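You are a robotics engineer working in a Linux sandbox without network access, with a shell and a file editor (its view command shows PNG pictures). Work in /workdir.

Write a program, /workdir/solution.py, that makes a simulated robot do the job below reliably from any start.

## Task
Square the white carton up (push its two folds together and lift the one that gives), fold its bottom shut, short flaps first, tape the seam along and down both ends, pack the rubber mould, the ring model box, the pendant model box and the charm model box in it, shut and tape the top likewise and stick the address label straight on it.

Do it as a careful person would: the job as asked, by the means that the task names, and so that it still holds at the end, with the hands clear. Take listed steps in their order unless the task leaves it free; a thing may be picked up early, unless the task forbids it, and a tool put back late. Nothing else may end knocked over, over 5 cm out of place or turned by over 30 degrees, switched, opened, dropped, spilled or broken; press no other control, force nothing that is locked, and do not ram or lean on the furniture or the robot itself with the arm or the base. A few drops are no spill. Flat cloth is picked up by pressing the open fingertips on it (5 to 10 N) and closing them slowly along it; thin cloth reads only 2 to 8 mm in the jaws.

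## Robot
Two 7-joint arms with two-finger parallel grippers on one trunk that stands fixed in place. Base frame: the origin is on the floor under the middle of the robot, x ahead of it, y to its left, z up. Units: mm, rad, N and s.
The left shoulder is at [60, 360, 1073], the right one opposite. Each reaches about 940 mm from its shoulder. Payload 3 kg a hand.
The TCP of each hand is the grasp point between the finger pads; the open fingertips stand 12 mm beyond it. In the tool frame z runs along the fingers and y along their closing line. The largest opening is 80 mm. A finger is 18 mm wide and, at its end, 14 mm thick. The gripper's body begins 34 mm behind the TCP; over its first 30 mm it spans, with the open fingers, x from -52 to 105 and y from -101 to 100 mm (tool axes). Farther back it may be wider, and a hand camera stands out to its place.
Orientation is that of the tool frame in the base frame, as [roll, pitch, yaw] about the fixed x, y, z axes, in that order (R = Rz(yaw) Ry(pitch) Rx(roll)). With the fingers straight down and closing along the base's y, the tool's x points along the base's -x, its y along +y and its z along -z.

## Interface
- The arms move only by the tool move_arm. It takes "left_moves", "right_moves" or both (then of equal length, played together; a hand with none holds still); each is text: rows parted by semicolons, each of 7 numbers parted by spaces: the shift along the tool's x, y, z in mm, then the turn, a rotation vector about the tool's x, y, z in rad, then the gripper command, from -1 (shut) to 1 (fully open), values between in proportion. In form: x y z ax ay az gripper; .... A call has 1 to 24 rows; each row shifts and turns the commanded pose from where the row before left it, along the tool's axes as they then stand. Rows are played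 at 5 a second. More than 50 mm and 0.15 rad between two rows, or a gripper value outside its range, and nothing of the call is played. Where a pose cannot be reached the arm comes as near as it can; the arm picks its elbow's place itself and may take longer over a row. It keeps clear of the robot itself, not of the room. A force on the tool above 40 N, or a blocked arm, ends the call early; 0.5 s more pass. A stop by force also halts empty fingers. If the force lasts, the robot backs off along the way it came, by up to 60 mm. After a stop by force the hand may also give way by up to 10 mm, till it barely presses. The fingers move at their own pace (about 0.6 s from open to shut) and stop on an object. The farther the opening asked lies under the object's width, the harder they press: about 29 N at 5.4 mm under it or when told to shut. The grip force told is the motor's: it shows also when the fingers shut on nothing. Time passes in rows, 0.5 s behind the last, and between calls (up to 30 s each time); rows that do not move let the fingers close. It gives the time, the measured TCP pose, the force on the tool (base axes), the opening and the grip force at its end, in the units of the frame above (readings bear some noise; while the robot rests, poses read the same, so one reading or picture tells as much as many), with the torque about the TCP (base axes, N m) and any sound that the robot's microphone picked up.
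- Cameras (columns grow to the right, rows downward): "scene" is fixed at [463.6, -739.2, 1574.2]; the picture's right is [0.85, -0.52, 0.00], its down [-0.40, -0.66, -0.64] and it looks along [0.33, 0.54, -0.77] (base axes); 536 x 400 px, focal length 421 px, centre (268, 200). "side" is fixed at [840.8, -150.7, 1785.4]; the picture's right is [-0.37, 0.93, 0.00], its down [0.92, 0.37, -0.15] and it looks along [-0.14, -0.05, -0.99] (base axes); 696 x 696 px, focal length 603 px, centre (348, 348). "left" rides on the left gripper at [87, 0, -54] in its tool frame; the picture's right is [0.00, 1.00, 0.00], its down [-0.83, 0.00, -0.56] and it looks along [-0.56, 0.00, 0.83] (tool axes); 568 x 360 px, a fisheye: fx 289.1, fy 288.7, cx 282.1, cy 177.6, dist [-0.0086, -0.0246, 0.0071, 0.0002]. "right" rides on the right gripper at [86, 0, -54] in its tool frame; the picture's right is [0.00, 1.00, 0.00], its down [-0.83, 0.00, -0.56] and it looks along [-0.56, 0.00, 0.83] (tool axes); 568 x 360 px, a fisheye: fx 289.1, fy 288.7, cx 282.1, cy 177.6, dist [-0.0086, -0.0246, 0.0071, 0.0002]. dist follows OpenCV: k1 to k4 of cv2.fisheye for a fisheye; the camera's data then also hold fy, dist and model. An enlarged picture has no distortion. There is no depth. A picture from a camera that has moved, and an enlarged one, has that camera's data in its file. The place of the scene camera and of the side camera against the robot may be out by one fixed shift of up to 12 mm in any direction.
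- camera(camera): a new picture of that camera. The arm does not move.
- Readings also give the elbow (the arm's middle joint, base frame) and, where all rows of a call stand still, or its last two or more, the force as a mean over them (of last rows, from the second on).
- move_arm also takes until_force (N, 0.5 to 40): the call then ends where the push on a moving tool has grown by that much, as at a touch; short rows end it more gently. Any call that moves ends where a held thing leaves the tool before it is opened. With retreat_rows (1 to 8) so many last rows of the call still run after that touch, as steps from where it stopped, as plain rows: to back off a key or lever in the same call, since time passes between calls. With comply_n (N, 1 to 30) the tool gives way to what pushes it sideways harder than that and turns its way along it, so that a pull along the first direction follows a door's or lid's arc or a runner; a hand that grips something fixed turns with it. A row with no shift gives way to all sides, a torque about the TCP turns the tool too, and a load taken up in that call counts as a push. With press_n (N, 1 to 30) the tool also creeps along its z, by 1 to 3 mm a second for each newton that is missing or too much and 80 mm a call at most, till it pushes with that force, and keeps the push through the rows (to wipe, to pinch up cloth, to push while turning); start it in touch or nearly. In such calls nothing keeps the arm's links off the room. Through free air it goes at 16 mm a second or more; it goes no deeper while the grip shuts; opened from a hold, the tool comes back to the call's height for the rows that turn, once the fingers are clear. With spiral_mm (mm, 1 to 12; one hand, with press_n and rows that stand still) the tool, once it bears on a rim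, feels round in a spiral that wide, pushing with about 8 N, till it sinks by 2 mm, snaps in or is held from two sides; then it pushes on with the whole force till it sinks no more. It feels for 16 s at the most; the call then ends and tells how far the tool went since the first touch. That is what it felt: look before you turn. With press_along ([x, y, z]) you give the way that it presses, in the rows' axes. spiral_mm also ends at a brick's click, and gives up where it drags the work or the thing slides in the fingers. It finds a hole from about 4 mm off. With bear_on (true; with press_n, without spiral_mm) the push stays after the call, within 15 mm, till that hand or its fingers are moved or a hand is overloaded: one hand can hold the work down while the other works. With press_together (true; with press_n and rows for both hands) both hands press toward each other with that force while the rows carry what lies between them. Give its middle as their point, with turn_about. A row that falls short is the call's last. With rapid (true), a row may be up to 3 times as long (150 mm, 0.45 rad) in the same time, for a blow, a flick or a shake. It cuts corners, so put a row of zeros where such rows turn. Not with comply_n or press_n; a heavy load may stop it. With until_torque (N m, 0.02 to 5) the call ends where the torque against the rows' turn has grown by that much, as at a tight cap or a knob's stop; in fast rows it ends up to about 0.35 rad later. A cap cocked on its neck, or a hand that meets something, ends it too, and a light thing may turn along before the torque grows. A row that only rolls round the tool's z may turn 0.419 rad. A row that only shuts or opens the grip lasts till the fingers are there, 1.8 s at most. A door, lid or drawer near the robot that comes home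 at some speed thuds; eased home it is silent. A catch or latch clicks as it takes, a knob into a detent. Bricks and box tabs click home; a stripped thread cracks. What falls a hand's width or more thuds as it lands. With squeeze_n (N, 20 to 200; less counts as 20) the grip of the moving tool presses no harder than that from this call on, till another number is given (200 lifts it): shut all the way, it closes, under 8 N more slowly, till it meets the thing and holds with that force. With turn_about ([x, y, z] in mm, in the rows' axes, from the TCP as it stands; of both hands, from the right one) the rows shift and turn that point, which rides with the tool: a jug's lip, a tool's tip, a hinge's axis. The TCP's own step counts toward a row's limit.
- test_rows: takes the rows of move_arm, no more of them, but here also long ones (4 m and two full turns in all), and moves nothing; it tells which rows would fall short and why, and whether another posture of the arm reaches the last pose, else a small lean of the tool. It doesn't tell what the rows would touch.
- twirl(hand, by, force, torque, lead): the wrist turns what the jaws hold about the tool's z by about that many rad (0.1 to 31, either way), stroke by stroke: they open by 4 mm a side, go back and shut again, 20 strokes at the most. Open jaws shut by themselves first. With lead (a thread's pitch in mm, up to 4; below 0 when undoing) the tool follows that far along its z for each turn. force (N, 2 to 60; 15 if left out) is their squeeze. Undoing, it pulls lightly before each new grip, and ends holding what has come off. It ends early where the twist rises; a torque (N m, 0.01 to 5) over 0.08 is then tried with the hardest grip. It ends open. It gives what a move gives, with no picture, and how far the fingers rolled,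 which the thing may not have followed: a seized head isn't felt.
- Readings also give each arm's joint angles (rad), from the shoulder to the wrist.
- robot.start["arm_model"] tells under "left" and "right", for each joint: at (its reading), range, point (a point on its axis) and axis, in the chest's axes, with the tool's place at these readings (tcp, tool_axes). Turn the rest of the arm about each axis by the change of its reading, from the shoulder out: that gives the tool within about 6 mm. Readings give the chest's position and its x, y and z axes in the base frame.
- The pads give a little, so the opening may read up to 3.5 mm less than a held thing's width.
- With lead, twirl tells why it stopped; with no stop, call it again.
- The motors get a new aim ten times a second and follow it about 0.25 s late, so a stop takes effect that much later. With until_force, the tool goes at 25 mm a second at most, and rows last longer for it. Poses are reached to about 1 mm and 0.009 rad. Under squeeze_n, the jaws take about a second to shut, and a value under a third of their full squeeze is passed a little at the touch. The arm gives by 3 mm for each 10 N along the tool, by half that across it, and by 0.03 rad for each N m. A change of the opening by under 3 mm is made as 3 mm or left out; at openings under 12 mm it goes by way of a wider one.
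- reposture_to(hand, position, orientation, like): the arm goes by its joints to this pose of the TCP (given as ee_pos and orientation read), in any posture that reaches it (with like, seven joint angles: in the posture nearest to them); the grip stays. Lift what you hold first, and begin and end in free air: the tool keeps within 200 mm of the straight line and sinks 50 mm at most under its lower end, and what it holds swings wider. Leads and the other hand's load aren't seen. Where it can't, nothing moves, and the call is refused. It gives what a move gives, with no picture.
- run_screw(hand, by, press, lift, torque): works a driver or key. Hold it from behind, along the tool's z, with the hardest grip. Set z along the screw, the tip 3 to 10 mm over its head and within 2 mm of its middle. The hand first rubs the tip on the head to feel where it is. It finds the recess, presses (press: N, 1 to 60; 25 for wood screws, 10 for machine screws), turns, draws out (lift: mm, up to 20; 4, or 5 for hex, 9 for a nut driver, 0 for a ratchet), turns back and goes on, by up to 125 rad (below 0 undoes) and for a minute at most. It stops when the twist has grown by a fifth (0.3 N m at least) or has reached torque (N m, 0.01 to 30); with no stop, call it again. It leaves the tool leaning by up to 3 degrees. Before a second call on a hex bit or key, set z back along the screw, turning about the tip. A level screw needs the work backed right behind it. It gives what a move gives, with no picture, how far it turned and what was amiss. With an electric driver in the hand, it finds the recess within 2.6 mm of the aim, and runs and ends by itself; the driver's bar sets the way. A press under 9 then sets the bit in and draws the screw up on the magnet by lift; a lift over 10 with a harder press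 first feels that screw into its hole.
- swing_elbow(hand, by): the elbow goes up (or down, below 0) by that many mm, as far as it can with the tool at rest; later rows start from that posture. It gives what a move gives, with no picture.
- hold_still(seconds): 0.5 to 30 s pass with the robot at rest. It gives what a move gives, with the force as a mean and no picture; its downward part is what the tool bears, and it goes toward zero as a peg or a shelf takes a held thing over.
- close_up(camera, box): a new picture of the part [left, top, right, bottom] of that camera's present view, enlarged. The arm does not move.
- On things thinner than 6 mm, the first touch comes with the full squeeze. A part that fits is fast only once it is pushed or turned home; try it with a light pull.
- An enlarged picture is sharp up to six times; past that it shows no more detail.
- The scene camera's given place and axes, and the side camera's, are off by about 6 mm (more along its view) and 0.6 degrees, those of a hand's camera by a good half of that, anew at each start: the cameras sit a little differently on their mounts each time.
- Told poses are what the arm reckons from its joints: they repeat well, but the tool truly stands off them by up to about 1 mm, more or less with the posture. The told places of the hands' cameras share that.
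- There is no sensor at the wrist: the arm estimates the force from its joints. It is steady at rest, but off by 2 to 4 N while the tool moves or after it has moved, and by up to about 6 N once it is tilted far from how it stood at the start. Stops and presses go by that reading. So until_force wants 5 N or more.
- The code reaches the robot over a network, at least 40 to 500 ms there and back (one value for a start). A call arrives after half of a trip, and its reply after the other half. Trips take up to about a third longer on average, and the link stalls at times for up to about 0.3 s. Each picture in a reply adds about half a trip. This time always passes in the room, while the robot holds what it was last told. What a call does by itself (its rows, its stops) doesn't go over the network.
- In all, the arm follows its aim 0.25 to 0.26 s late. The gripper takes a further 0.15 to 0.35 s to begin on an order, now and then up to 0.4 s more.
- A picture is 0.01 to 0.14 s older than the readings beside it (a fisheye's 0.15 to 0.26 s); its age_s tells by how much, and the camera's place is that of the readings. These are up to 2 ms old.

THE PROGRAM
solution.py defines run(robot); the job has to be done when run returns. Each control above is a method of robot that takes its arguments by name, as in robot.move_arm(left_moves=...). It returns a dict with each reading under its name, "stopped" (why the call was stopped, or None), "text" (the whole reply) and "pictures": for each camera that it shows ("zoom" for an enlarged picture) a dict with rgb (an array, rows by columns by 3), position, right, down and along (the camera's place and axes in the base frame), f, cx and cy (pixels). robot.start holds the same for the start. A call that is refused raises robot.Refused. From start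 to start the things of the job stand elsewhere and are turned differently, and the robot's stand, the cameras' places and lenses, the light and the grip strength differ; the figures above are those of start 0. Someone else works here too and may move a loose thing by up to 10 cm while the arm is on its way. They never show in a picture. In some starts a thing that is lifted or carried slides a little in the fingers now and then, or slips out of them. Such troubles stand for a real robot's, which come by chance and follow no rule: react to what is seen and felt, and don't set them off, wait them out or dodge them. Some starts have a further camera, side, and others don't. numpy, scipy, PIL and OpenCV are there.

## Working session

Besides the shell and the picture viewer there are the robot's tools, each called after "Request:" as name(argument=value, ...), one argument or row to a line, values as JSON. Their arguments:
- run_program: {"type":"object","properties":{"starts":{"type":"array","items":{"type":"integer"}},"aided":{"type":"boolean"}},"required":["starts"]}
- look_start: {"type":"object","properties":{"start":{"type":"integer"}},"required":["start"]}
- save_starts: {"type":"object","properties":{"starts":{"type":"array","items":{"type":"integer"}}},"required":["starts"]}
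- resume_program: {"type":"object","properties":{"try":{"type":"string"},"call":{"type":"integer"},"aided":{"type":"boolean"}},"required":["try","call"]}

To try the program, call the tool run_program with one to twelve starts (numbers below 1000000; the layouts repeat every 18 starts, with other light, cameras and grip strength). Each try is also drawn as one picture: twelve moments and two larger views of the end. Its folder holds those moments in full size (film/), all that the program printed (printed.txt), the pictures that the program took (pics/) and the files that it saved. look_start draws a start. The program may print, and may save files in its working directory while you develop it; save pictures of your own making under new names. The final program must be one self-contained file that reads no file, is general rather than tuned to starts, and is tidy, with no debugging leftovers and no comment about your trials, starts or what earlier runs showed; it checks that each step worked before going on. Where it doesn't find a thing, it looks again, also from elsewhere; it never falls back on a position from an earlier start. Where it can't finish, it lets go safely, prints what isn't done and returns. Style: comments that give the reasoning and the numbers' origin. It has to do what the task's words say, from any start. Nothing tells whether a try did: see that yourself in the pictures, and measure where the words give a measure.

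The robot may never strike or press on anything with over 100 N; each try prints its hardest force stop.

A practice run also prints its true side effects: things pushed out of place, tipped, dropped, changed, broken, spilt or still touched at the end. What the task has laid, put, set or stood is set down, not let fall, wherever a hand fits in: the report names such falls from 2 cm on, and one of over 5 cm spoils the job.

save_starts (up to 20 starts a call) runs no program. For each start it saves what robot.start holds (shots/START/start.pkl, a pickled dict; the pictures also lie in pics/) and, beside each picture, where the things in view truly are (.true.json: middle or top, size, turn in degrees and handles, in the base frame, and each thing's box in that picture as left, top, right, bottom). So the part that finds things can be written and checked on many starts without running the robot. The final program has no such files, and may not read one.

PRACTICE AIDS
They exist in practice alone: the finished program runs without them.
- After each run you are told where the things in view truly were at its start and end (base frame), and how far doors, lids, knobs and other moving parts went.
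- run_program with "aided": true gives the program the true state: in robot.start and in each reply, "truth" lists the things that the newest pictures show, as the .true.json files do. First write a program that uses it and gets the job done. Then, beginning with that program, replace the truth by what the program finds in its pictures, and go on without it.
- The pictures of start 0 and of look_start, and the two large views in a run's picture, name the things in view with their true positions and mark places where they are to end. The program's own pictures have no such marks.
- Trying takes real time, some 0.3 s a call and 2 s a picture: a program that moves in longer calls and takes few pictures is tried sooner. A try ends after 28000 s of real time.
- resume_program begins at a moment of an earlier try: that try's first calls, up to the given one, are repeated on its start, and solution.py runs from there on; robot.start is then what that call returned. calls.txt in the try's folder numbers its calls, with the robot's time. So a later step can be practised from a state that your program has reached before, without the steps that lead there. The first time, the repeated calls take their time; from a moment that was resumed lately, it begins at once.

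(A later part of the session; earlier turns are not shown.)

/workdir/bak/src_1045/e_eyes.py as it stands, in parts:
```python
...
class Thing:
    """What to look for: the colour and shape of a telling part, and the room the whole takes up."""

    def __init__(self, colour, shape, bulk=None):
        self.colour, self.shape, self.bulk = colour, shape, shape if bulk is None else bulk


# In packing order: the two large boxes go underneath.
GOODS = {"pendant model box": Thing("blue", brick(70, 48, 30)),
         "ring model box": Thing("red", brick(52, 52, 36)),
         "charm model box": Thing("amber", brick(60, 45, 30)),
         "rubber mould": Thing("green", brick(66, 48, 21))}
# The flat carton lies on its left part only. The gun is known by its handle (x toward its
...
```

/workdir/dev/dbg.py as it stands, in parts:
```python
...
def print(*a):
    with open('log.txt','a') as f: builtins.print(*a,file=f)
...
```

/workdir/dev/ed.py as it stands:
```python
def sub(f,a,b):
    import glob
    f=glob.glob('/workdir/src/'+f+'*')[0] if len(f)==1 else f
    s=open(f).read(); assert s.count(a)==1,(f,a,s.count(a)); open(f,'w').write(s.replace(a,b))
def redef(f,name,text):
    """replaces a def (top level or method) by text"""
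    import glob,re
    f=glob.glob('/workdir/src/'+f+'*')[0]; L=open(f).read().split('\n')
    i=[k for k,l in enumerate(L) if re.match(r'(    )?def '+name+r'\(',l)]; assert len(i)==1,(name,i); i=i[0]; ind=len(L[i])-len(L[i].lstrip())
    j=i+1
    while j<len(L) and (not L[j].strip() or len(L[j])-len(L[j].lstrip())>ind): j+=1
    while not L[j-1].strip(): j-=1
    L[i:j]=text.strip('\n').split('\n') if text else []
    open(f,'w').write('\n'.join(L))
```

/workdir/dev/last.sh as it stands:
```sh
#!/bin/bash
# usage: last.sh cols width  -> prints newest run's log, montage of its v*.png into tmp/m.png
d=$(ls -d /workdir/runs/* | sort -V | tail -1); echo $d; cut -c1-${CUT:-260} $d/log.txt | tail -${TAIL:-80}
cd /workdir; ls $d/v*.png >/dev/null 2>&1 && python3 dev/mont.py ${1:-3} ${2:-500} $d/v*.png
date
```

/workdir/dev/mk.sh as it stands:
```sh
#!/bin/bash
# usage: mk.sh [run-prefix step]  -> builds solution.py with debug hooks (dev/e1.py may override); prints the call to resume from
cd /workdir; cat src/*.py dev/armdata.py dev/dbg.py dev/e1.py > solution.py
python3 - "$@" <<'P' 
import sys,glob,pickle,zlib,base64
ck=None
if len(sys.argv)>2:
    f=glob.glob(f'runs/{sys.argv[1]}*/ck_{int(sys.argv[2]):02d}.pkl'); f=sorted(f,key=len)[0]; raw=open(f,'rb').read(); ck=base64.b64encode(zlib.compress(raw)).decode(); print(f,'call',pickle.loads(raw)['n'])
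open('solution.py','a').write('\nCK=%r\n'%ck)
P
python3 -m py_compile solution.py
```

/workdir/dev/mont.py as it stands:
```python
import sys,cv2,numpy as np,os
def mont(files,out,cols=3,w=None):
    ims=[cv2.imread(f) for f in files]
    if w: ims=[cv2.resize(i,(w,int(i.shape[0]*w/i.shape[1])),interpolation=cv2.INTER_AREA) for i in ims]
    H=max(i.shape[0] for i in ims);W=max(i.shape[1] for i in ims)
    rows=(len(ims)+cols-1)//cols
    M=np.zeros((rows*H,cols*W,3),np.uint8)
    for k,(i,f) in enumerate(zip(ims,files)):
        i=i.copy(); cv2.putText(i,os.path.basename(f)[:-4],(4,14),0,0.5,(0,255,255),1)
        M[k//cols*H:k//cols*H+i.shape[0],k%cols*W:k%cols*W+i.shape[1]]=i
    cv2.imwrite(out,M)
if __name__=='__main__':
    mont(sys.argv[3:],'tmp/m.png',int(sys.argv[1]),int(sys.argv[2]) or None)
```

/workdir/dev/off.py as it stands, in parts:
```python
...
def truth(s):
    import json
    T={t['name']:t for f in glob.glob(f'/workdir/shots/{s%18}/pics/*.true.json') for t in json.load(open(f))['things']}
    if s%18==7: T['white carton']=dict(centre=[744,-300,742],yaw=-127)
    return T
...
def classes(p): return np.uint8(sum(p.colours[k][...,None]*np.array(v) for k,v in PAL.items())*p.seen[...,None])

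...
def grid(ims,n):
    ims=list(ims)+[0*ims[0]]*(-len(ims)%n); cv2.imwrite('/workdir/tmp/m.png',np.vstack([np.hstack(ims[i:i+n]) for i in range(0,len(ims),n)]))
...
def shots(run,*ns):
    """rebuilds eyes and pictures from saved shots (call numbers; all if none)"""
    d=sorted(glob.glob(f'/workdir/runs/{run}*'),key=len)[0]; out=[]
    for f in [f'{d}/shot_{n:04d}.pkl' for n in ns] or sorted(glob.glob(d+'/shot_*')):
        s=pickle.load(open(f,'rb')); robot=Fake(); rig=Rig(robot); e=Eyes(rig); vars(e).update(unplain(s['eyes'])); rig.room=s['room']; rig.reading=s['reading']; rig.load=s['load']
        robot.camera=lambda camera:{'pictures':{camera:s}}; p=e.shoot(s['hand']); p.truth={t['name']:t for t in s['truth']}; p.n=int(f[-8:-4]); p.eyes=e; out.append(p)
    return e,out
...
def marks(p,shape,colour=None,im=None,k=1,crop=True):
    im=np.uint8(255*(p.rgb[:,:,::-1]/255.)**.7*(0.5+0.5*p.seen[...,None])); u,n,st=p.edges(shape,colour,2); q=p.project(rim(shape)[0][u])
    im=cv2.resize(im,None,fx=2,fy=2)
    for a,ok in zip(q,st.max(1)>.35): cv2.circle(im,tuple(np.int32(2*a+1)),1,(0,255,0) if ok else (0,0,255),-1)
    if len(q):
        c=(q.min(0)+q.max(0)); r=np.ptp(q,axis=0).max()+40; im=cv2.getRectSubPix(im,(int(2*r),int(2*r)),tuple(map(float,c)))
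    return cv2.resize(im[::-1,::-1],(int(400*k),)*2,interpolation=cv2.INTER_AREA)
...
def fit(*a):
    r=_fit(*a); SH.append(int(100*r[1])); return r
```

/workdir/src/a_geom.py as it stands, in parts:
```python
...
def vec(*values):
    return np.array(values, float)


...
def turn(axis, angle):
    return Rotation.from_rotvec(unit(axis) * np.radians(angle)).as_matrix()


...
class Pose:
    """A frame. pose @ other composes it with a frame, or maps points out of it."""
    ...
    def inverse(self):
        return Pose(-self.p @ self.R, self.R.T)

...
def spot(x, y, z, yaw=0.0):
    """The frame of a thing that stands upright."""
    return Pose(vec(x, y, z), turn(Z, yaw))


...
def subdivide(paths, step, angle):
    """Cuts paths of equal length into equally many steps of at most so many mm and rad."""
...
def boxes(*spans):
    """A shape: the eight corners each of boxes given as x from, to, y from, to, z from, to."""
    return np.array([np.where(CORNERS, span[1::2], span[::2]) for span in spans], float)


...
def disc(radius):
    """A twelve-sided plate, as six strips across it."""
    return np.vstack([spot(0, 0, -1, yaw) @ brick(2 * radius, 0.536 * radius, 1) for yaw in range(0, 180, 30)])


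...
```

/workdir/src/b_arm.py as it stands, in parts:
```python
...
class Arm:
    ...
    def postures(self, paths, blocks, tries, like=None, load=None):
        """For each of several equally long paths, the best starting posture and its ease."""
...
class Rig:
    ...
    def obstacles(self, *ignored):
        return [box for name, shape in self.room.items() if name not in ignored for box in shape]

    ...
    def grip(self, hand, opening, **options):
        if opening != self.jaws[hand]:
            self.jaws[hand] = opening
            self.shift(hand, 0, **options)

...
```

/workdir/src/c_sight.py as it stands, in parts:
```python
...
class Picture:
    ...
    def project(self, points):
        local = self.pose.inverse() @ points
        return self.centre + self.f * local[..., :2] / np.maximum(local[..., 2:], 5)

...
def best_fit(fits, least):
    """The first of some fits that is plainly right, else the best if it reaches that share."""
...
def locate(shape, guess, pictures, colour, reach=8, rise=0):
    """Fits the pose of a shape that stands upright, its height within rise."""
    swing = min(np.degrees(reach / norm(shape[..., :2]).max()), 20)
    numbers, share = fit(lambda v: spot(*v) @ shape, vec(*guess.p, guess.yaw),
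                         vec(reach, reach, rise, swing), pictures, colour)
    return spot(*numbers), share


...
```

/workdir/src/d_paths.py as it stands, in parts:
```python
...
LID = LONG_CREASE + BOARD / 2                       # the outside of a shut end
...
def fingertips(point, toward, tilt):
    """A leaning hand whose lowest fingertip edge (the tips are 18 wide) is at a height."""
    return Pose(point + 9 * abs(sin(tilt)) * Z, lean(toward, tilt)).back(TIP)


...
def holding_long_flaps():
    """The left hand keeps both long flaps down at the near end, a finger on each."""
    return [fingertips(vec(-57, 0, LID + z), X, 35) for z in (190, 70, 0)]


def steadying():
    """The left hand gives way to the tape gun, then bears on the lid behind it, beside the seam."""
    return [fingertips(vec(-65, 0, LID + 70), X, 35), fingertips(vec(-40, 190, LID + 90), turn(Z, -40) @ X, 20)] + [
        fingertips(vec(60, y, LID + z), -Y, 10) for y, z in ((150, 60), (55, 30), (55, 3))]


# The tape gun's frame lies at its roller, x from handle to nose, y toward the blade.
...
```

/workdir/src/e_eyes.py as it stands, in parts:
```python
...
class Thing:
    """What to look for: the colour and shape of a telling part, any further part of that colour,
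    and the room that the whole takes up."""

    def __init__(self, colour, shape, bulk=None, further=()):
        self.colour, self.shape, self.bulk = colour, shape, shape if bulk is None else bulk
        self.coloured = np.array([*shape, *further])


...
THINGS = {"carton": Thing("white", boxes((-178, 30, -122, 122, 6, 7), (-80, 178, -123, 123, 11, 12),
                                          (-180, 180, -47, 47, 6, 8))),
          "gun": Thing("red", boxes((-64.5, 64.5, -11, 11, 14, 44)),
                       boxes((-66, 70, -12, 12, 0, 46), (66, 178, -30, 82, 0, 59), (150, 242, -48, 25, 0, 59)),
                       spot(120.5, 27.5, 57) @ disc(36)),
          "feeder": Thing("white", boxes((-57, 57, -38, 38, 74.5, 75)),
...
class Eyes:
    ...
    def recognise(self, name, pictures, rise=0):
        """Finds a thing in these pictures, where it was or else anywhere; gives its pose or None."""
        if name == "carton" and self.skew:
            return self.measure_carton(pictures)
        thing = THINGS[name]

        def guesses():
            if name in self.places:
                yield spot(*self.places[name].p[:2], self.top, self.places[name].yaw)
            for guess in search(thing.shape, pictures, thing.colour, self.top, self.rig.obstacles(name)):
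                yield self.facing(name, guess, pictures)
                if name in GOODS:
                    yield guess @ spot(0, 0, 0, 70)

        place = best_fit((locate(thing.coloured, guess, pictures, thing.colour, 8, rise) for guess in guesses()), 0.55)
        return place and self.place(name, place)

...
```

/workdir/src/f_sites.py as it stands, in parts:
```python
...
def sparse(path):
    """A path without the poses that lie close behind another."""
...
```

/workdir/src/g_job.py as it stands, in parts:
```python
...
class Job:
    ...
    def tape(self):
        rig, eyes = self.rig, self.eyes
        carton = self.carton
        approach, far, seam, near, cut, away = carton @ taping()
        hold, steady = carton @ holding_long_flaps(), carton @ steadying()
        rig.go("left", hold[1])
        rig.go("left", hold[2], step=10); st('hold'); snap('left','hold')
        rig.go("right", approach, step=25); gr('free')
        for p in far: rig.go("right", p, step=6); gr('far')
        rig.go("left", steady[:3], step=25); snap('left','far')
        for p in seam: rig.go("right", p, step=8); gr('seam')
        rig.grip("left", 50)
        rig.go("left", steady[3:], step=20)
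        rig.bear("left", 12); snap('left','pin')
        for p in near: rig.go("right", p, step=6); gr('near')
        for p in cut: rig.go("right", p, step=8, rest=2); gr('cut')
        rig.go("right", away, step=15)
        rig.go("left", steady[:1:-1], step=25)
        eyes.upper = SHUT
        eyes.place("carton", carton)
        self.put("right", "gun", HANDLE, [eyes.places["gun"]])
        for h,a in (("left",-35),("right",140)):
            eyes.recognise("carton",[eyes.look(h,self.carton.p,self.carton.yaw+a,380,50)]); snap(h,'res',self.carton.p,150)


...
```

Request:
resume_program(
  try="066_start0",
  call=258,
  aided=true,
)

```text
start 0: the program ran to its end; ended at 413 s after 31 calls; force stops 0; side effects: none; picture: runs/068_start0/film.png
truly, at the start (base frame, mm): white carton middle [691.0, -287.0, 742.0], turned -70.0 degrees; rubber mould middle [670.0, 6.0, 750.0], turned 47.0 degrees; white carton inside top [652.0, -302.0, 818.0], turned -70.0 degrees; ring model box middle [591.0, -114.0, 758.0], turned 56.0 degrees; pendant model box middle [572.0, 30.0, 755.0], turned -119.0 degrees; charm model box middle [727.0, 161.0, 755.0], turned -25.0 degrees; address label middle [805.0, -32.0, 815.0], turned -98.0 degrees; white carton left bottom flap middle [604.0, -287.0, 748.0], turned to 0.0 degrees (shut 90.0, open 0.0); white carton front bottom flap middle [610.0, -317.0, 742.0], turned to 0.0 degrees (shut 90.0, open 0.0); white carton left wall middle [681.0, -259.0, 748.0], turned to 2.0 degrees (shut 90.0, open 0.0); white carton back bottom flap middle [662.0, -458.0, 751.0], turned to 0.0 degrees (shut 90.0, open 0.0); label feeder middle [831.0, -36.0, 777.0], turned -98.0 degrees; white carton left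 top flap middle [758.0, -230.0, 748.0], turned to 0.0 degrees (shut 90.0, open 0.0); white carton back wall middle [743.0, -428.0, 751.0], turned to 178.0 degrees (shut 90.0, open 0.0); white carton front top flap middle [772.0, -257.0, 742.0], turned to 0.0 degrees (shut 90.0, open 0.0); covering rubber slab middle [725.0, 500.0, 745.0], turned -90.0 degrees
truly, at the end (base frame, mm): white carton middle [590.0, -213.0, 864.0], turned -28.0 degrees; rubber mould middle [670.0, 6.0, 750.0], turned 47.0 degrees; white carton inside top [626.0, -145.0, 906.0], turned -28.0 degrees; ring model box middle [582.0, 171.0, 758.0], turned 57.0 degrees; pendant model box middle [572.0, 30.0, 755.0], turned -119.0 degrees; charm model box middle [727.0, 161.0, 755.0], turned -25.0 degrees; address label middle [805.0, -32.0, 815.0], turned -98.0 degrees; red tape gun middle [685.0, -714.0, 769.0], turned 19.0 degrees; wax ring slice middle [547.0, -1063.0, 746.0], turned -90.0 degrees
truly, parts that move: white carton left bottom flap turns from 90 (shut) to 0 (open) degrees: 0 at the start, 0 to 87.5 on the way, 87.5 at the end; white carton front bottom flap turns from 90 (shut) to 0 (open) degrees: 0 at the start, 0 to 45.3 on the way, 45.3 at the end; white carton left wall turns from 90 (shut) to 0 (open) degrees: 2 at the start, 2 to 88.9 on the way, 88.9 at the end; white carton back bottom flap turns from 90 (shut) to 0 (open) degrees: 0 at the start, 0 to 39.2 on the way, 39.2 at the end; white carton left top flap turns from 90 (shut) to 0 (open) degrees: 0 at the start, 0 to 0 on the way, 0 at the end; white carton back wall turns from 90 (shut) to 0 (open) degrees: 178 at the start, 91.1 to 178 on the way, 91.1 at the end; white carton front top flap turns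 from 90 (shut) to 0 (open) degrees: 0 at the start, -0.1 to 0 on the way, -0.1 at the end; white carton right bottom flap turns from 90 (shut) to 0 (open) degrees: 87 at the start, 87 to 87 on the way, 87 at the end
```

```bash
cd /workdir && CUT=200 dev/last.sh 3 420
```

```text
/workdir/runs/068_start0
== 7 gun #258 t=373
  see gun #266 None  q13/5 
  see gun #269 [ 609.8 -757.3  739.5] 20.6 moved 4.0 0.6 q82/1 
  see gun #272 None  q20/5 
  see gun #275 [ 610.2 -757.1  739.5] 20.6 moved 0.4 0.0 q78/1 
  see gun #278 None  q20/5 
  see gun #281 [ 609.9 -757.2  739.5] 20.6 moved 0.3 0.0 q78/1 
  see gun #284 None  q0/5 
  see gun #287 [ 611.3 -757.7  739.5] 20.6 moved 1.4 0.0 q78/1 
#287 Traceback (most recent call last):
    t=time.time(); print('==',i,name,'#%d'%robot.n,'t=%.0f'%job.rig.reading['time']); step()
    self.pick("right", "gun", lambda: [HANDLE], 60, 200)
    grasp = self.hover(hand, name, grasps)
    raise Trouble("the %s does not stay in one place" % name)
<run_path>.Trouble: the gun does not stay in one place

fail t=412 l p[ 420.   380.  1179.7] F[0.8 0.5 0.3] o70.0 | r p[ 518.6 -757.8 1064.5] F[ 0.1  0.1 -1.3] o60.0
  T v01_fail carton [590, -213, 864] y-28.0 t90
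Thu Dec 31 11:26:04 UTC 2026
```

```bash
cd /workdir && cat > tmp/g.py <<'P'
exec(open('/workdir/dev/off.py').read())
e,ps=shots('068',266,269)
G=spot(609.8,-757.8,739.5,19.6)
ims=[]
for p in ps:
    ims+=[marks(p,G@THINGS['gun'].coloured,'red'),cv2.resize(classes(p)[::-1,::-1][40:520,180:660],(400,400))]
    r=locate(THINGS['gun'].coloured,G,[p],'red'); print(r[0].p,r[0].yaw,r[1])
    r=locate(THINGS['gun'].coloured,G,[p],None); print(r[0].p,r[0].yaw,r[1])
    for P in ((120,50,57),(120,72,55),(80,60,30),(0,0,44),(0,-40,0)):
        u=p.project(G@vec(*P)).astype(int); print(P,p.rgb[u[1],u[0]],p.shade[u[1],u[0]]/(1,1.5,1.5))
grid(ims,4)
P
python3 tmp/g.py
```

```text
[ 606.12 -758.57  739.5 ] 18.442061512683054 0.13333333333333333
[ 608.2  -757.77  739.5 ] 18.82773020352647 0.8
(120, 50, 57) [189  63  53] [-0.48  0.81  0.18]
(120, 72, 55) [29 20 13] [-1.57  0.06 -0.09]
(80, 60, 30) [83 49 19] [-0.71  0.22 -0.56]
(0, 0, 44) [91 28 19] [-1.27  0.88  0.05]
(0, -40, 0) [72 53 36] [-0.66  0.03 -0.03]
[ 609.92 -757.32  739.5 ] 20.538990660607144 0.8103448275862069
[ 609.06 -757.67  739.5 ] 19.329948792507675 0.8571428571428571
(120, 50, 57) [185  58  49] [-0.53  0.85  0.19]
(120, 72, 55) [190 125  49] [ 0.18  0.15 -0.56]
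(80, 60, 30) [88 51 17] [-0.67  0.25 -0.66]
(0, 0, 44) [201  80  72] [-0.26  0.65  0.25]
(0, -40, 0) [155 122  92] [ 0.15 -0.03  0.07]
```

View /workdir/tmp/m.png

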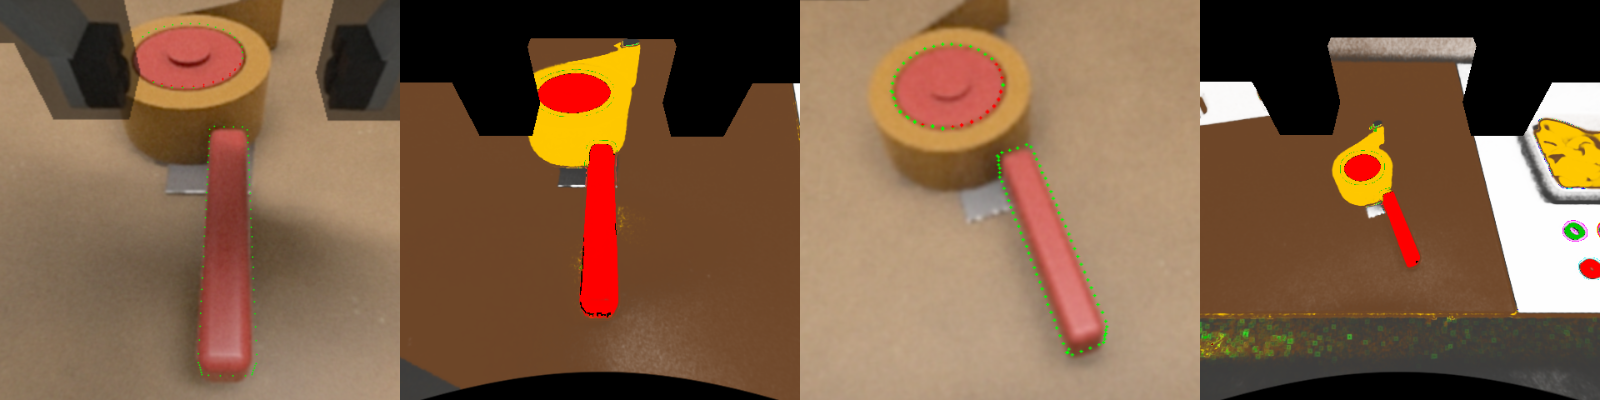

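```bash
cd /workdir && cat > tmp/g.py <<'P'
exec(open('/workdir/dev/off.py').read())
e,ps=shots('068',266,269,275); ps+=shots('067',266,269)[1]
G=spot(608.5,-757.7,739.5,19.1)
def model(v): return G@spot(0,v[1],0,v[2])@np.vstack([boxes((v[0],v[3],-v[4],v[4],29-v[5],29+v[5])),spot(*v[6:9])@disc(v[9])])
print(fit(model,vec(-64.5,0,0,64.5,11,15,120.5,27.5,57,36),vec(3,2,1,3,1,2,3,3,3,1.5),ps))
P
python3 tmp/g.py
```

```text
(array([-63.59,   0.2 ,   0.04,  63.7 ,  10.06,  14.66, 121.1 ,  26.41,  55.13,  35.73]), np.float64(0.9411764705882353))
```

```bash
cd /workdir && python3 - <<'P'
exec(open('dev/ed.py').read())
sub('e','''    """What to look for: the colour and shape of a telling part, any further part of that colour,
    and the room that the whole takes up."""

    def __init__(self, colour, shape, bulk=None, further=()):
        self.colour, self.shape, self.bulk = colour, shape, shape if bulk is None else bulk
        self.coloured = np.array([*shape, *further])
''','''    """What to look for: the colour and shape of a telling part, and the room the whole takes up."""

    def __init__(self, colour, shape, bulk=None, detail=None):
        self.colour, self.shape, self.bulk = colour, shape, shape if bulk is None else bulk
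        self.detail = detail

    def locate(self, guess, pictures, rise):
        if self.detail is None:
            return locate(self.shape, guess, pictures, self.colour, rise=rise)
        return locate(np.vstack([self.shape, self.detail]), guess, pictures, None, rise=rise)
''')
sub('e','spot(120.5, 27.5, 57) @ disc(36)','spot(121, 26.5, 55) @ disc(35.7)')
sub('e','boxes((-64.5, 64.5, -11, 11, 14, 44))','boxes((-64, 64, -10.5, 10.5, 14, 44))')
sub('e','best_fit((locate(thing.coloured, guess, pictures, thing.colour, 8, rise) for guess in guesses()), 0.55)','best_fit((thing.locate(guess, pictures, rise) for guess in guesses()), 0.55)')
P
dev/mk.sh 066 7
```

```text
runs/066_start0/ck_07.pkl call 258
```

Request:
resume_program(
  try="066_start0",
  call=258,
  aided=true,
)

```text
start 0: the program ran to its end; ended at 398 s after 19 calls; force stops 0; side effects: pc gun is still touched; picture: runs/069_start0/film.png
truly, at the start (base frame, mm): white carton middle [691.0, -287.0, 742.0], turned -70.0 degrees; rubber mould middle [670.0, 6.0, 750.0], turned 47.0 degrees; white carton inside top [652.0, -302.0, 818.0], turned -70.0 degrees; ring model box middle [591.0, -114.0, 758.0], turned 56.0 degrees; pendant model box middle [572.0, 30.0, 755.0], turned -119.0 degrees; charm model box middle [727.0, 161.0, 755.0], turned -25.0 degrees; address label middle [805.0, -32.0, 815.0], turned -98.0 degrees; white carton left bottom flap middle [604.0, -287.0, 748.0], turned to 0.0 degrees (shut 90.0, open 0.0); white carton front bottom flap middle [610.0, -317.0, 742.0], turned to 0.0 degrees (shut 90.0, open 0.0); white carton left wall middle [681.0, -259.0, 748.0], turned to 2.0 degrees (shut 90.0, open 0.0); white carton back bottom flap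 middle [662.0, -458.0, 751.0], turned to 0.0 degrees (shut 90.0, open 0.0); label feeder middle [831.0, -36.0, 777.0], turned -98.0 degrees; white carton left top flap middle [758.0, -230.0, 748.0], turned to 0.0 degrees (shut 90.0, open 0.0); white carton back wall middle [743.0, -428.0, 751.0], turned to 178.0 degrees (shut 90.0, open 0.0); white carton front top flap middle [772.0, -257.0, 742.0], turned to 0.0 degrees (shut 90.0, open 0.0); covering rubber slab middle [725.0, 500.0, 745.0], turned -90.0 degrees
truly, at the end (base frame, mm): white carton middle [590.0, -213.0, 864.0], turned -28.0 degrees; rubber mould middle [670.0, 6.0, 750.0], turned 47.0 degrees; white carton inside top [626.0, -145.0, 906.0], turned -28.0 degrees; ring model box middle [582.0, 171.0, 758.0], turned 57.0 degrees; pendant model box middle [572.0, 30.0, 755.0], turned -119.0 degrees; charm model box middle [727.0, 161.0, 755.0], turned -25.0 degrees; address label middle [805.0, -32.0, 815.0], turned -98.0 degrees; red tape gun middle [851.0, -251.0, 1134.0], turned 114.0 degrees; white carton right bottom flap middle [688.0, -177.0, 910.0], turned to 87.0 degrees (shut 90.0, open 0.0); white carton right wall middle [722.0, -195.0, 864.0], turned to 88.9 degrees (shut 90.0, open 0.0); white carton back bottom flap middle [653.0, -99.0, 942.0], turned to 39.2 degrees (shut 90.0, open 0.0); white carton front bottom flap middle [603.0, -189.0, 939.0], turned to 45.3 degrees (shut 90.0, open 0.0); carton leaflet middle [1005.0, -358.0, 873.0], turned -76.0 degrees; white carton back wall middle [664.0, -78.0, 864.0], turned to 91.1 degrees (shut 90.0, open 0.0); white carton left bottom flap middle [566.0, -114.0, 910.0], turned to 87.5 degrees (shut 90.0, open 0.0); white carton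 right top flap middle [721.0, -195.0, 782.0], turned to -0.0 degrees (shut 90.0, open 0.0)
truly, parts that move: white carton left bottom flap turns from 90 (shut) to 0 (open) degrees: 0 at the start, 0 to 87.5 on the way, 87.5 at the end; white carton front bottom flap turns from 90 (shut) to 0 (open) degrees: 0 at the start, 0 to 45.3 on the way, 45.3 at the end; white carton left wall turns from 90 (shut) to 0 (open) degrees: 2 at the start, 2 to 88.9 on the way, 88.9 at the end; white carton back bottom flap turns from 90 (shut) to 0 (open) degrees: 0 at the start, 0 to 39.2 on the way, 39.2 at the end; white carton left top flap turns from 90 (shut) to 0 (open) degrees: 0 at the start, 0 to 0 on the way, 0 at the end; white carton back wall turns from 90 (shut) to 0 (open) degrees: 178 at the start, 91.1 to 178 on the way, 91.1 at the end; white carton front top flap turns from 90 (shut) to 0 (open) degrees: 0 at the start, -0.1 to 0 on the way, -0.1 at the end; white carton right bottom flap turns from 90 (shut) to 0 (open) degrees: 87 at the start, 87 to 87 on the way, 87 at the end
```

```bash
cd /workdir && CUT=200 dev/last.sh 3 420
```

```text
/workdir/runs/069_start0
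== 7 gun #258 t=373
  see gun #266 [ 608.4 -757.6  739.5] 19.0 moved 2.6 1.0 q80/1 
#275 Traceback (most recent call last):
    t=time.time(); print('==',i,name,'#%d'%robot.n,'t=%.0f'%job.rig.reading['time']); step()
    self.take_stand({"left": holding_long_flaps() + steadying()}, 70)
    self.rig.travel(hand, carton @ sparse(path))
    raise Trouble("the %s arm cannot reach its work" % hand)
<run_path>.Trouble: the left arm cannot reach its work

fail t=397 l p[ 420.1  379.6 1179.5] F[ 0.2  0.3 -0.4] o70.0 | r p[ 845.2 -262.6 1175.8] F[ 5.4  4.4 -4.8] o22.0
  T v01_fail carton [590, -213, 864] y-28.0 t90 Kbf=39 fbf=45 lbf=88 rbf=87 rw=88.9
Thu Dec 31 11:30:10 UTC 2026
```

```bash
cd /workdir && cat > tmp/g.py <<'P'
exec(open('/workdir/dev/off.py').read())
e,ps=shots('069',266); rig=e.rig; c=e.places['carton']; A=rig.arms['left']
H,S=holding_long_flaps(),steadying()
for nm,path in (('H0',H[:1]),('H1',H[1:2]),('H2',H[2:]),('H',H),('H12',H[1:]),('S0',S[:1]),('S1',S[1:2]),('S2',S[2:]),('S',S),('all',H+S),('all1',H[1:]+S)):
    print(nm,A.postures(subdivide([c@sparse(path)],50,.2),rig.obstacles(),96))
P
python3 tmp/g.py
```

```text
H0 (array([[-0.43,  0.82,  1.53,  1.83, -1.37,  0.99,  1.03]]), array([0.87]))
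H1 (array([[-0.32,  0.83,  1.27,  1.91, -1.53,  0.79,  1.2 ]]), array([0.81]))
H2 (array([[-0.22,  0.86,  1.1 ,  1.9 , -1.65,  0.69,  1.31]]), array([0.75]))
H (array([[-0.42,  0.78,  1.5 ,  1.83, -1.33,  0.96,  1.02]]), array([0.77]))
H12 (array([[-0.32,  0.83,  1.27,  1.91, -1.53,  0.79,  1.2 ]]), array([0.77]))
S0 (array([[-0.34,  0.82,  1.28,  1.93, -1.53,  0.78,  1.21]]), array([0.83]))
S1 (array([[-0.57,  0.81,  1.22,  1.75, -0.69,  0.87, -0.36]]), array([0.85]))
S2 (array([[ 0.42,  1.11,  0.19,  0.55,  0.01,  1.49, -1.56]]), array([-0.05]))
S (array([[-1.31, -0.71,  2.03,  1.98,  1.03,  0.37, -0.36]]), array([-0.01]))
all (array([[-1.14, -0.81,  1.66,  1.86,  1.03,  0.72, -0.32]]), array([-0.02]))
all1 (array([[-1.34, -0.71,  2.06,  1.95,  1.01,  0.38, -0.35]]), array([-0.02]))
```

```bash
cd /workdir && python3 - <<'P'
exec(open('dev/ed.py').read())
redef('d','steadying','''
def steadying():
    """The left hand gives way to the tape gun, then bears on the lid beside the seam."""
    return [fingertips(vec(-65, 0, LID + 70), X, 35), fingertips(vec(-60, 170, LID + 80), turn(Z, -40) @ X, 30)] + [
        fingertips(vec(-20, y, LID + z), -Y, 30) for y, z in ((130, 70), (55, 30), (55, 3))]
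''')
sub('g','        rig.grip("left", 50)\n','')
P
python3 tmp/g.py | tail -2; dev/mk.sh 066 7
```

```text
all (array([[-0.1 ,  0.3 ,  0.93,  1.89, -0.74,  0.57,  0.78]]), array([0.5]))
all1 (array([[ 0.09,  0.45,  0.69,  1.94, -1.08,  0.42,  1.07]]), array([0.5]))
runs/066_start0/ck_07.pkl call 258
```

Request:
resume_program(
  try="066_start0",
  call=258,
  aided=true,
)

```text
start 0: the program ran to its end; ended at 495 s after 72 calls; force stops 0; side effects: none; picture: runs/070_start0/film.png
truly, at the start (base frame, mm): white carton middle [691.0, -287.0, 742.0], turned -70.0 degrees; rubber mould middle [670.0, 6.0, 750.0], turned 47.0 degrees; white carton inside top [652.0, -302.0, 818.0], turned -70.0 degrees; ring model box middle [591.0, -114.0, 758.0], turned 56.0 degrees; pendant model box middle [572.0, 30.0, 755.0], turned -119.0 degrees; charm model box middle [727.0, 161.0, 755.0], turned -25.0 degrees; address label middle [805.0, -32.0, 815.0], turned -98.0 degrees; white carton left bottom flap middle [604.0, -287.0, 748.0], turned to 0.0 degrees (shut 90.0, open 0.0); white carton front bottom flap middle [610.0, -317.0, 742.0], turned to 0.0 degrees (shut 90.0, open 0.0); white carton left wall middle [681.0, -259.0, 748.0], turned to 2.0 degrees (shut 90.0, open 0.0); white carton back bottom flap middle [662.0, -458.0, 751.0], turned to 0.0 degrees (shut 90.0, open 0.0); label feeder middle [831.0, -36.0, 777.0], turned -98.0 degrees; white carton left top flap middle [758.0, -230.0, 748.0], turned to 0.0 degrees (shut 90.0, open 0.0); white carton back wall middle [743.0, -428.0, 751.0], turned to 178.0 degrees (shut 90.0, open 0.0); white carton front top flap middle [772.0, -257.0, 742.0], turned to 0.0 degrees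 (shut 90.0, open 0.0); covering rubber slab middle [725.0, 500.0, 745.0], turned -90.0 degrees
truly, at the end (base frame, mm): white carton middle [592.0, -213.0, 864.0], turned -27.0 degrees; rubber mould middle [670.0, 6.0, 750.0], turned 47.0 degrees; white carton inside top [627.0, -145.0, 906.0], turned -27.0 degrees; ring model box middle [582.0, 171.0, 758.0], turned 57.0 degrees; pendant model box middle [572.0, 30.0, 755.0], turned -119.0 degrees; charm model box middle [727.0, 161.0, 755.0], turned -25.0 degrees; address label middle [805.0, -32.0, 815.0], turned -98.0 degrees; white carton left bottom flap middle [566.0, -114.0, 908.0], turned to 89.7 degrees (shut 90.0, open 0.0); white carton right bottom flap middle [689.0, -176.0, 908.0], turned to 89.7 degrees (shut 90.0, open 0.0); white carton front bottom flap middle [609.0, -179.0, 912.0], turned to 90.0 degrees (shut 90.0, open 0.0); white carton back bottom flap middle [646.0, -111.0, 912.0], turned to 90.0 degrees (shut 90.0, open 0.0); white carton left wall middle [532.0, -96.0, 864.0], turned to 89.2 degrees (shut 90.0, open 0.0); white carton right wall middle [723.0, -193.0, 864.0], turned to 89.2 degrees (shut 90.0, open 0.0); white carton back wall middle [663.0, -77.0, 864.0], turned to 90.8 degrees (shut 90.0, open 0.0); white carton left top flap middle [532.0, -96.0, 782.0], turned to 0.0 degrees (shut 90.0, open 0.0); white carton right top flap middle [723.0, -193.0, 782.0], turned to -0.0 degrees (shut 90.0, open 0.0)
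truly, parts that move: white carton left bottom flap turns from 90 (shut) to 0 (open) degrees: 0 at the start, 0 to 89.7 on the way, 89.7 at the end; white carton front bottom flap turns from 90 (shut) to 0 (open) degrees: 0 at the start, 0 to 90 on the way, 90 at the end; white carton left wall turns from 90 (shut) to 0 (open) degrees: 2 at the start, 2 to 89.3 on the way, 89.2 at the end; white carton back bottom flap turns from 90 (shut) to 0 (open) degrees: 0 at the start, 0 to 90 on the way, 90 at the end; white carton left top flap turns from 90 (shut) to 0 (open) degrees: 0 at the start, 0 to 0 on the way, 0 at the end; white carton back wall turns from 90 (shut) to 0 (open) degrees: 178 at the start, 90.7 to 178 on the way, 90.8 at the end; white carton front top flap turns from 90 (shut) to 0 (open) degrees: 0 at the start, -0.1 to 0 on the way, -0.1 at the end; white carton right bottom flap turns from 90 (shut) to 0 (open) degrees: 87 at the start, 87 to 89.7 on the way, 89.7 at the end
```

```bash
cd /workdir && CUT=200 dev/last.sh 3 420
```

```text
/workdir/runs/070_start0
== 7 gun #258 t=373
  see gun #266 [ 608.8 -757.1  739.5] 19.0 moved 3.3 1.0 q80/1 
  see carton #279 [ 628.6 -146.2  863.5] -28.0 moved 3.1 0.1 q84/25 sk87.1 [113.  39.  86.  46.] TRUE [ 627.  -145.2  864. ] y-28.0 sk[88.9] Kb39 fb45 lb88 rb87 
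== 8 tape the bottom #279 t=404
hold t=411 l p[ 572.7 -117.9  933.5] F[ 1.2  2.2 10.1] o69.1 | r p[ 845.5 -262.5 1176.6] F[ 5.6  6.6 -4.5] o22.0
  T v01_hold carton [590, -213, 864] y-28.0 t90 Kbf=83 fbf=83 lbf=89 lw=89.1 rbf=89
free aim [134.  -0. -55.] dev [-0.2  0.5  1. ] sw 38 F [ 4.1  3.9 -3.3] o22.0 L [ 0.  2. 10.]
far aim [115.  -0. -55.] dev [ 3.2  0.3 -1.3] sw 37 F [ 7.5  5.5 -4.3] o22.0 L [1. 2. 9.]
far aim [116.  -0. -12.] dev [ 2.2  0.3 -0.9] sw 38 F [ 5.1  5.3 -4.8] o22.0 L [0. 2. 9.]
far aim [119.  -0.   5.] dev [-0.9 -0.5  0.1] sw 36 F [ 3.1  6.1 -5.6] o22.0 L [1. 2. 9.]
far aim [114.   0.  11.] dev [ 0.  -0.4 -0.3] sw 33 F [ 3.4  6.1 -4.3] o22.0 L [ 0.  3. 10.]
far aim [108.  -0.  12.] dev [ 1.8 -1.3  0.2] sw 30 F [ 6.1  5.4 -2.9] o22.0 L [0. 2. 8.]
   heard rip
far aim [100.  -0.  10.] dev [-3.6 -0.8  3.3] sw 26 F [3.3 4.1 0.9] o22.0 L [0. 0. 4.]
far aim [90. -0.  8.] dev [-3.8  0.   3.6] sw 21 F [2.8 7.4 0.9] o22.0 L [0. 0. 3.]
   heard rip, rip
far aim [40. -0.  8.] dev [-4.   0.   2.8] sw 16 F [4.3 4.9 0.9] o22.0 L [1. 0. 3.]
  T v02_far carton [590, -212, 864] y-28.0 t90 Kbf=90 Ktf=1 fbf=90 lbf=90 lw=89.2 rbf=90
   heard rip, rip
seam aim [-20.   0.   9.] dev [-3.2 -0.6  2.1] sw 1 F [2.7 4.5 1.5] o22.0 L [-0.  1. -1.]
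   heard rip, rip
seam aim [-98.  -0.   9.] dev [-0.4 -1.1  2.4] sw -15 F [4.6 7.  3.2] o22.0 L [ 0.  1. -1.]
  T v03_pin carton [590, -213, 864] y-28.0 t90 Kbf=90 Ktf=1 fbf=90 lbf=90 rbf=90 rw=89.2
near aim [-108.   -0.   10.] dev [-1.5 -1.1  0.8] sw -18 F [ 3.4  6.1 -5. ] o22.0 L [-3. -0. 10.]
near aim [-117.   -0.    8.] dev [-2.1 -1.4  0.2] sw -42 F [ 3.3  6.1 -4.1] o22.1 L [-3. -0. 10.]
near aim [-119.   -0.   -0.] dev [-1.3 -1.3  0.3] sw -62 F [ 2.  6. -4.] o22.1 L [-1. -0. 10.]
   heard rip
near aim [-114.   -0.  -10.] dev [-4.9  0.5 -1.9] sw -69 F [-2.7  7.2 -3.5] o22.1 L [ 2.  0. 10.]
   heard rip
near aim [-112.   -0.  -58.] dev [-5.5  1.2 -1.4] sw -69 F [-4.   6.8 -3.3] o22.1 L [ 3.  0. 10.]
   heard snap
cut aim [-114.   -0.  -58.] dev [-1.1 -0.8  0.7] sw -40 F [ 3.5  6.2 -4.9] o22.6 L [ 3. -0. 10.]
cut aim [-116.   -0.  -58.] dev [-4.2  1.1  1.7] sw -33 F [-5.2  6.9 -2.8] o22.6 L [ 3. -0. 10.]
  see gun #318 [ 634.6 -749.   739.5] 17.7 moved 27.0 1.4 q80/3 
  see carton #322 [ 627.8 -146.7  863.5] -27.3 moved 0.9 0.7 q78/25 sk90.0 [90. 90. 90. 90.] TRUE [ 627.5 -145.   864. ] y-27.0 sk[89.2] Kb90 fb90 lb90 rb90 
  T v04_res carton [592, -213, 864] y-27.0 t90 Kbf=90 fbf=90 lbf=90 lw=89.2 rbf=90
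  see carton #328 [ 626.  -143.3  863.5] -27.3 moved 3.8 0.0 q80/25 sk89.7 [90. 90. 90. 90.] TRUE [ 627.5 -144.8  864. ] y-27.0 sk[89.2] Kb90 fb90 lb90 rb90 
  T v05_res carton [592, -213, 864] y-27.0 t90 Kbf=90 fbf=90 lbf=90 lw=89.2 rbf=90
DONE #330 t=492
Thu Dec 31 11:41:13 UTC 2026
```

View /workdir/tmp/m.png

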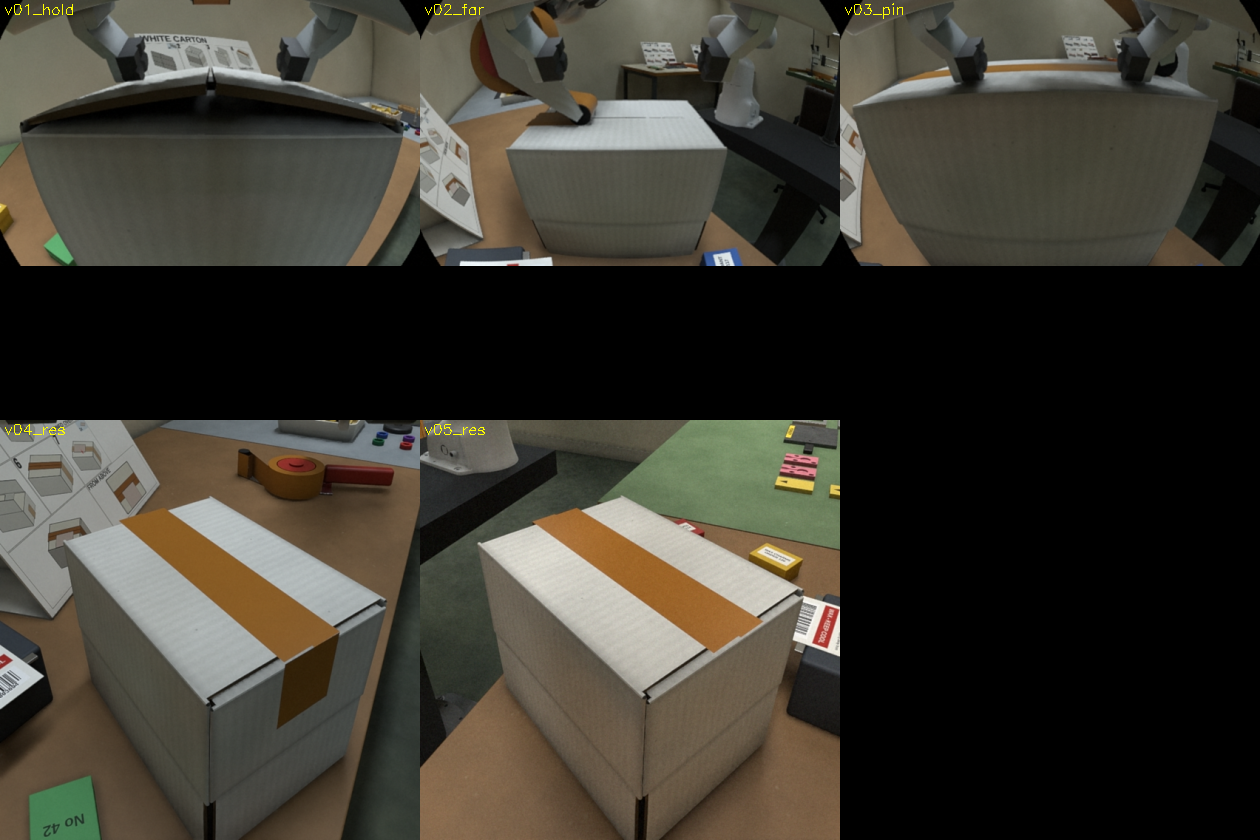

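```bash
cd /workdir; cat > tmp/g.py <<'P'
exec(open('/workdir/dev/off.py').read())
e,ps=shots('070')
for p in ps: print(p.n,p.truth.get('red tape gun',{}).get('centre'),p.truth.get('red tape gun',{}).get('yaw'))
for f in sorted(glob.glob('runs/070*/v*.pkl')):
    d=pickle.load(open(f,'rb')); t=[t for t in d['truth'] if 'gun' in t['name']]
    if t: H=Pose(*d['poses']['right']).inverse(); print(f[-12:],H@vec(*t[0]['centre']),H@vec(*t[0]['handles'][0]),t[0]['centre'])
ims=[marks(p,p.eyes.rig.room['carton']) for p in ps if p.n in(279,322,328)]
p=[p for p in ps if p.n==318][0]; ims.append(marks(p,spot(634.6,-749,739.5,17.7)@np.vstack([THINGS['gun'].shape,THINGS['gun'].detail])))
grid(ims,4)
P
python3 tmp/g.py
```

```text
266 [685.0, -714.0, 769.0] 19.0
279 [844.0, -262.0, 1132.0] 152.0
318 [685.0, -714.0, 769.0] 19.0
322 [685.0, -714.0, 769.0] 19.0
328 None None
v01_hold.pkl [-41.22  17.15   0.66] [52.32 -0.14 -0.15] [844.0, -261.0, 1132.0]
/v02_far.pkl [-41.44  17.24   0.74] [52.69  0.81  0.42] [739.0, -204.0, 1047.0]
/v03_pin.pkl [-41.03  18.1    0.55] [51.58  0.6   0.36] [552.0, -106.0, 1076.0]
/v04_res.pkl [-41.31  15.34 108.77] [ 51.52  -2.4  109.82] [685.0, -714.0, 769.0]
```

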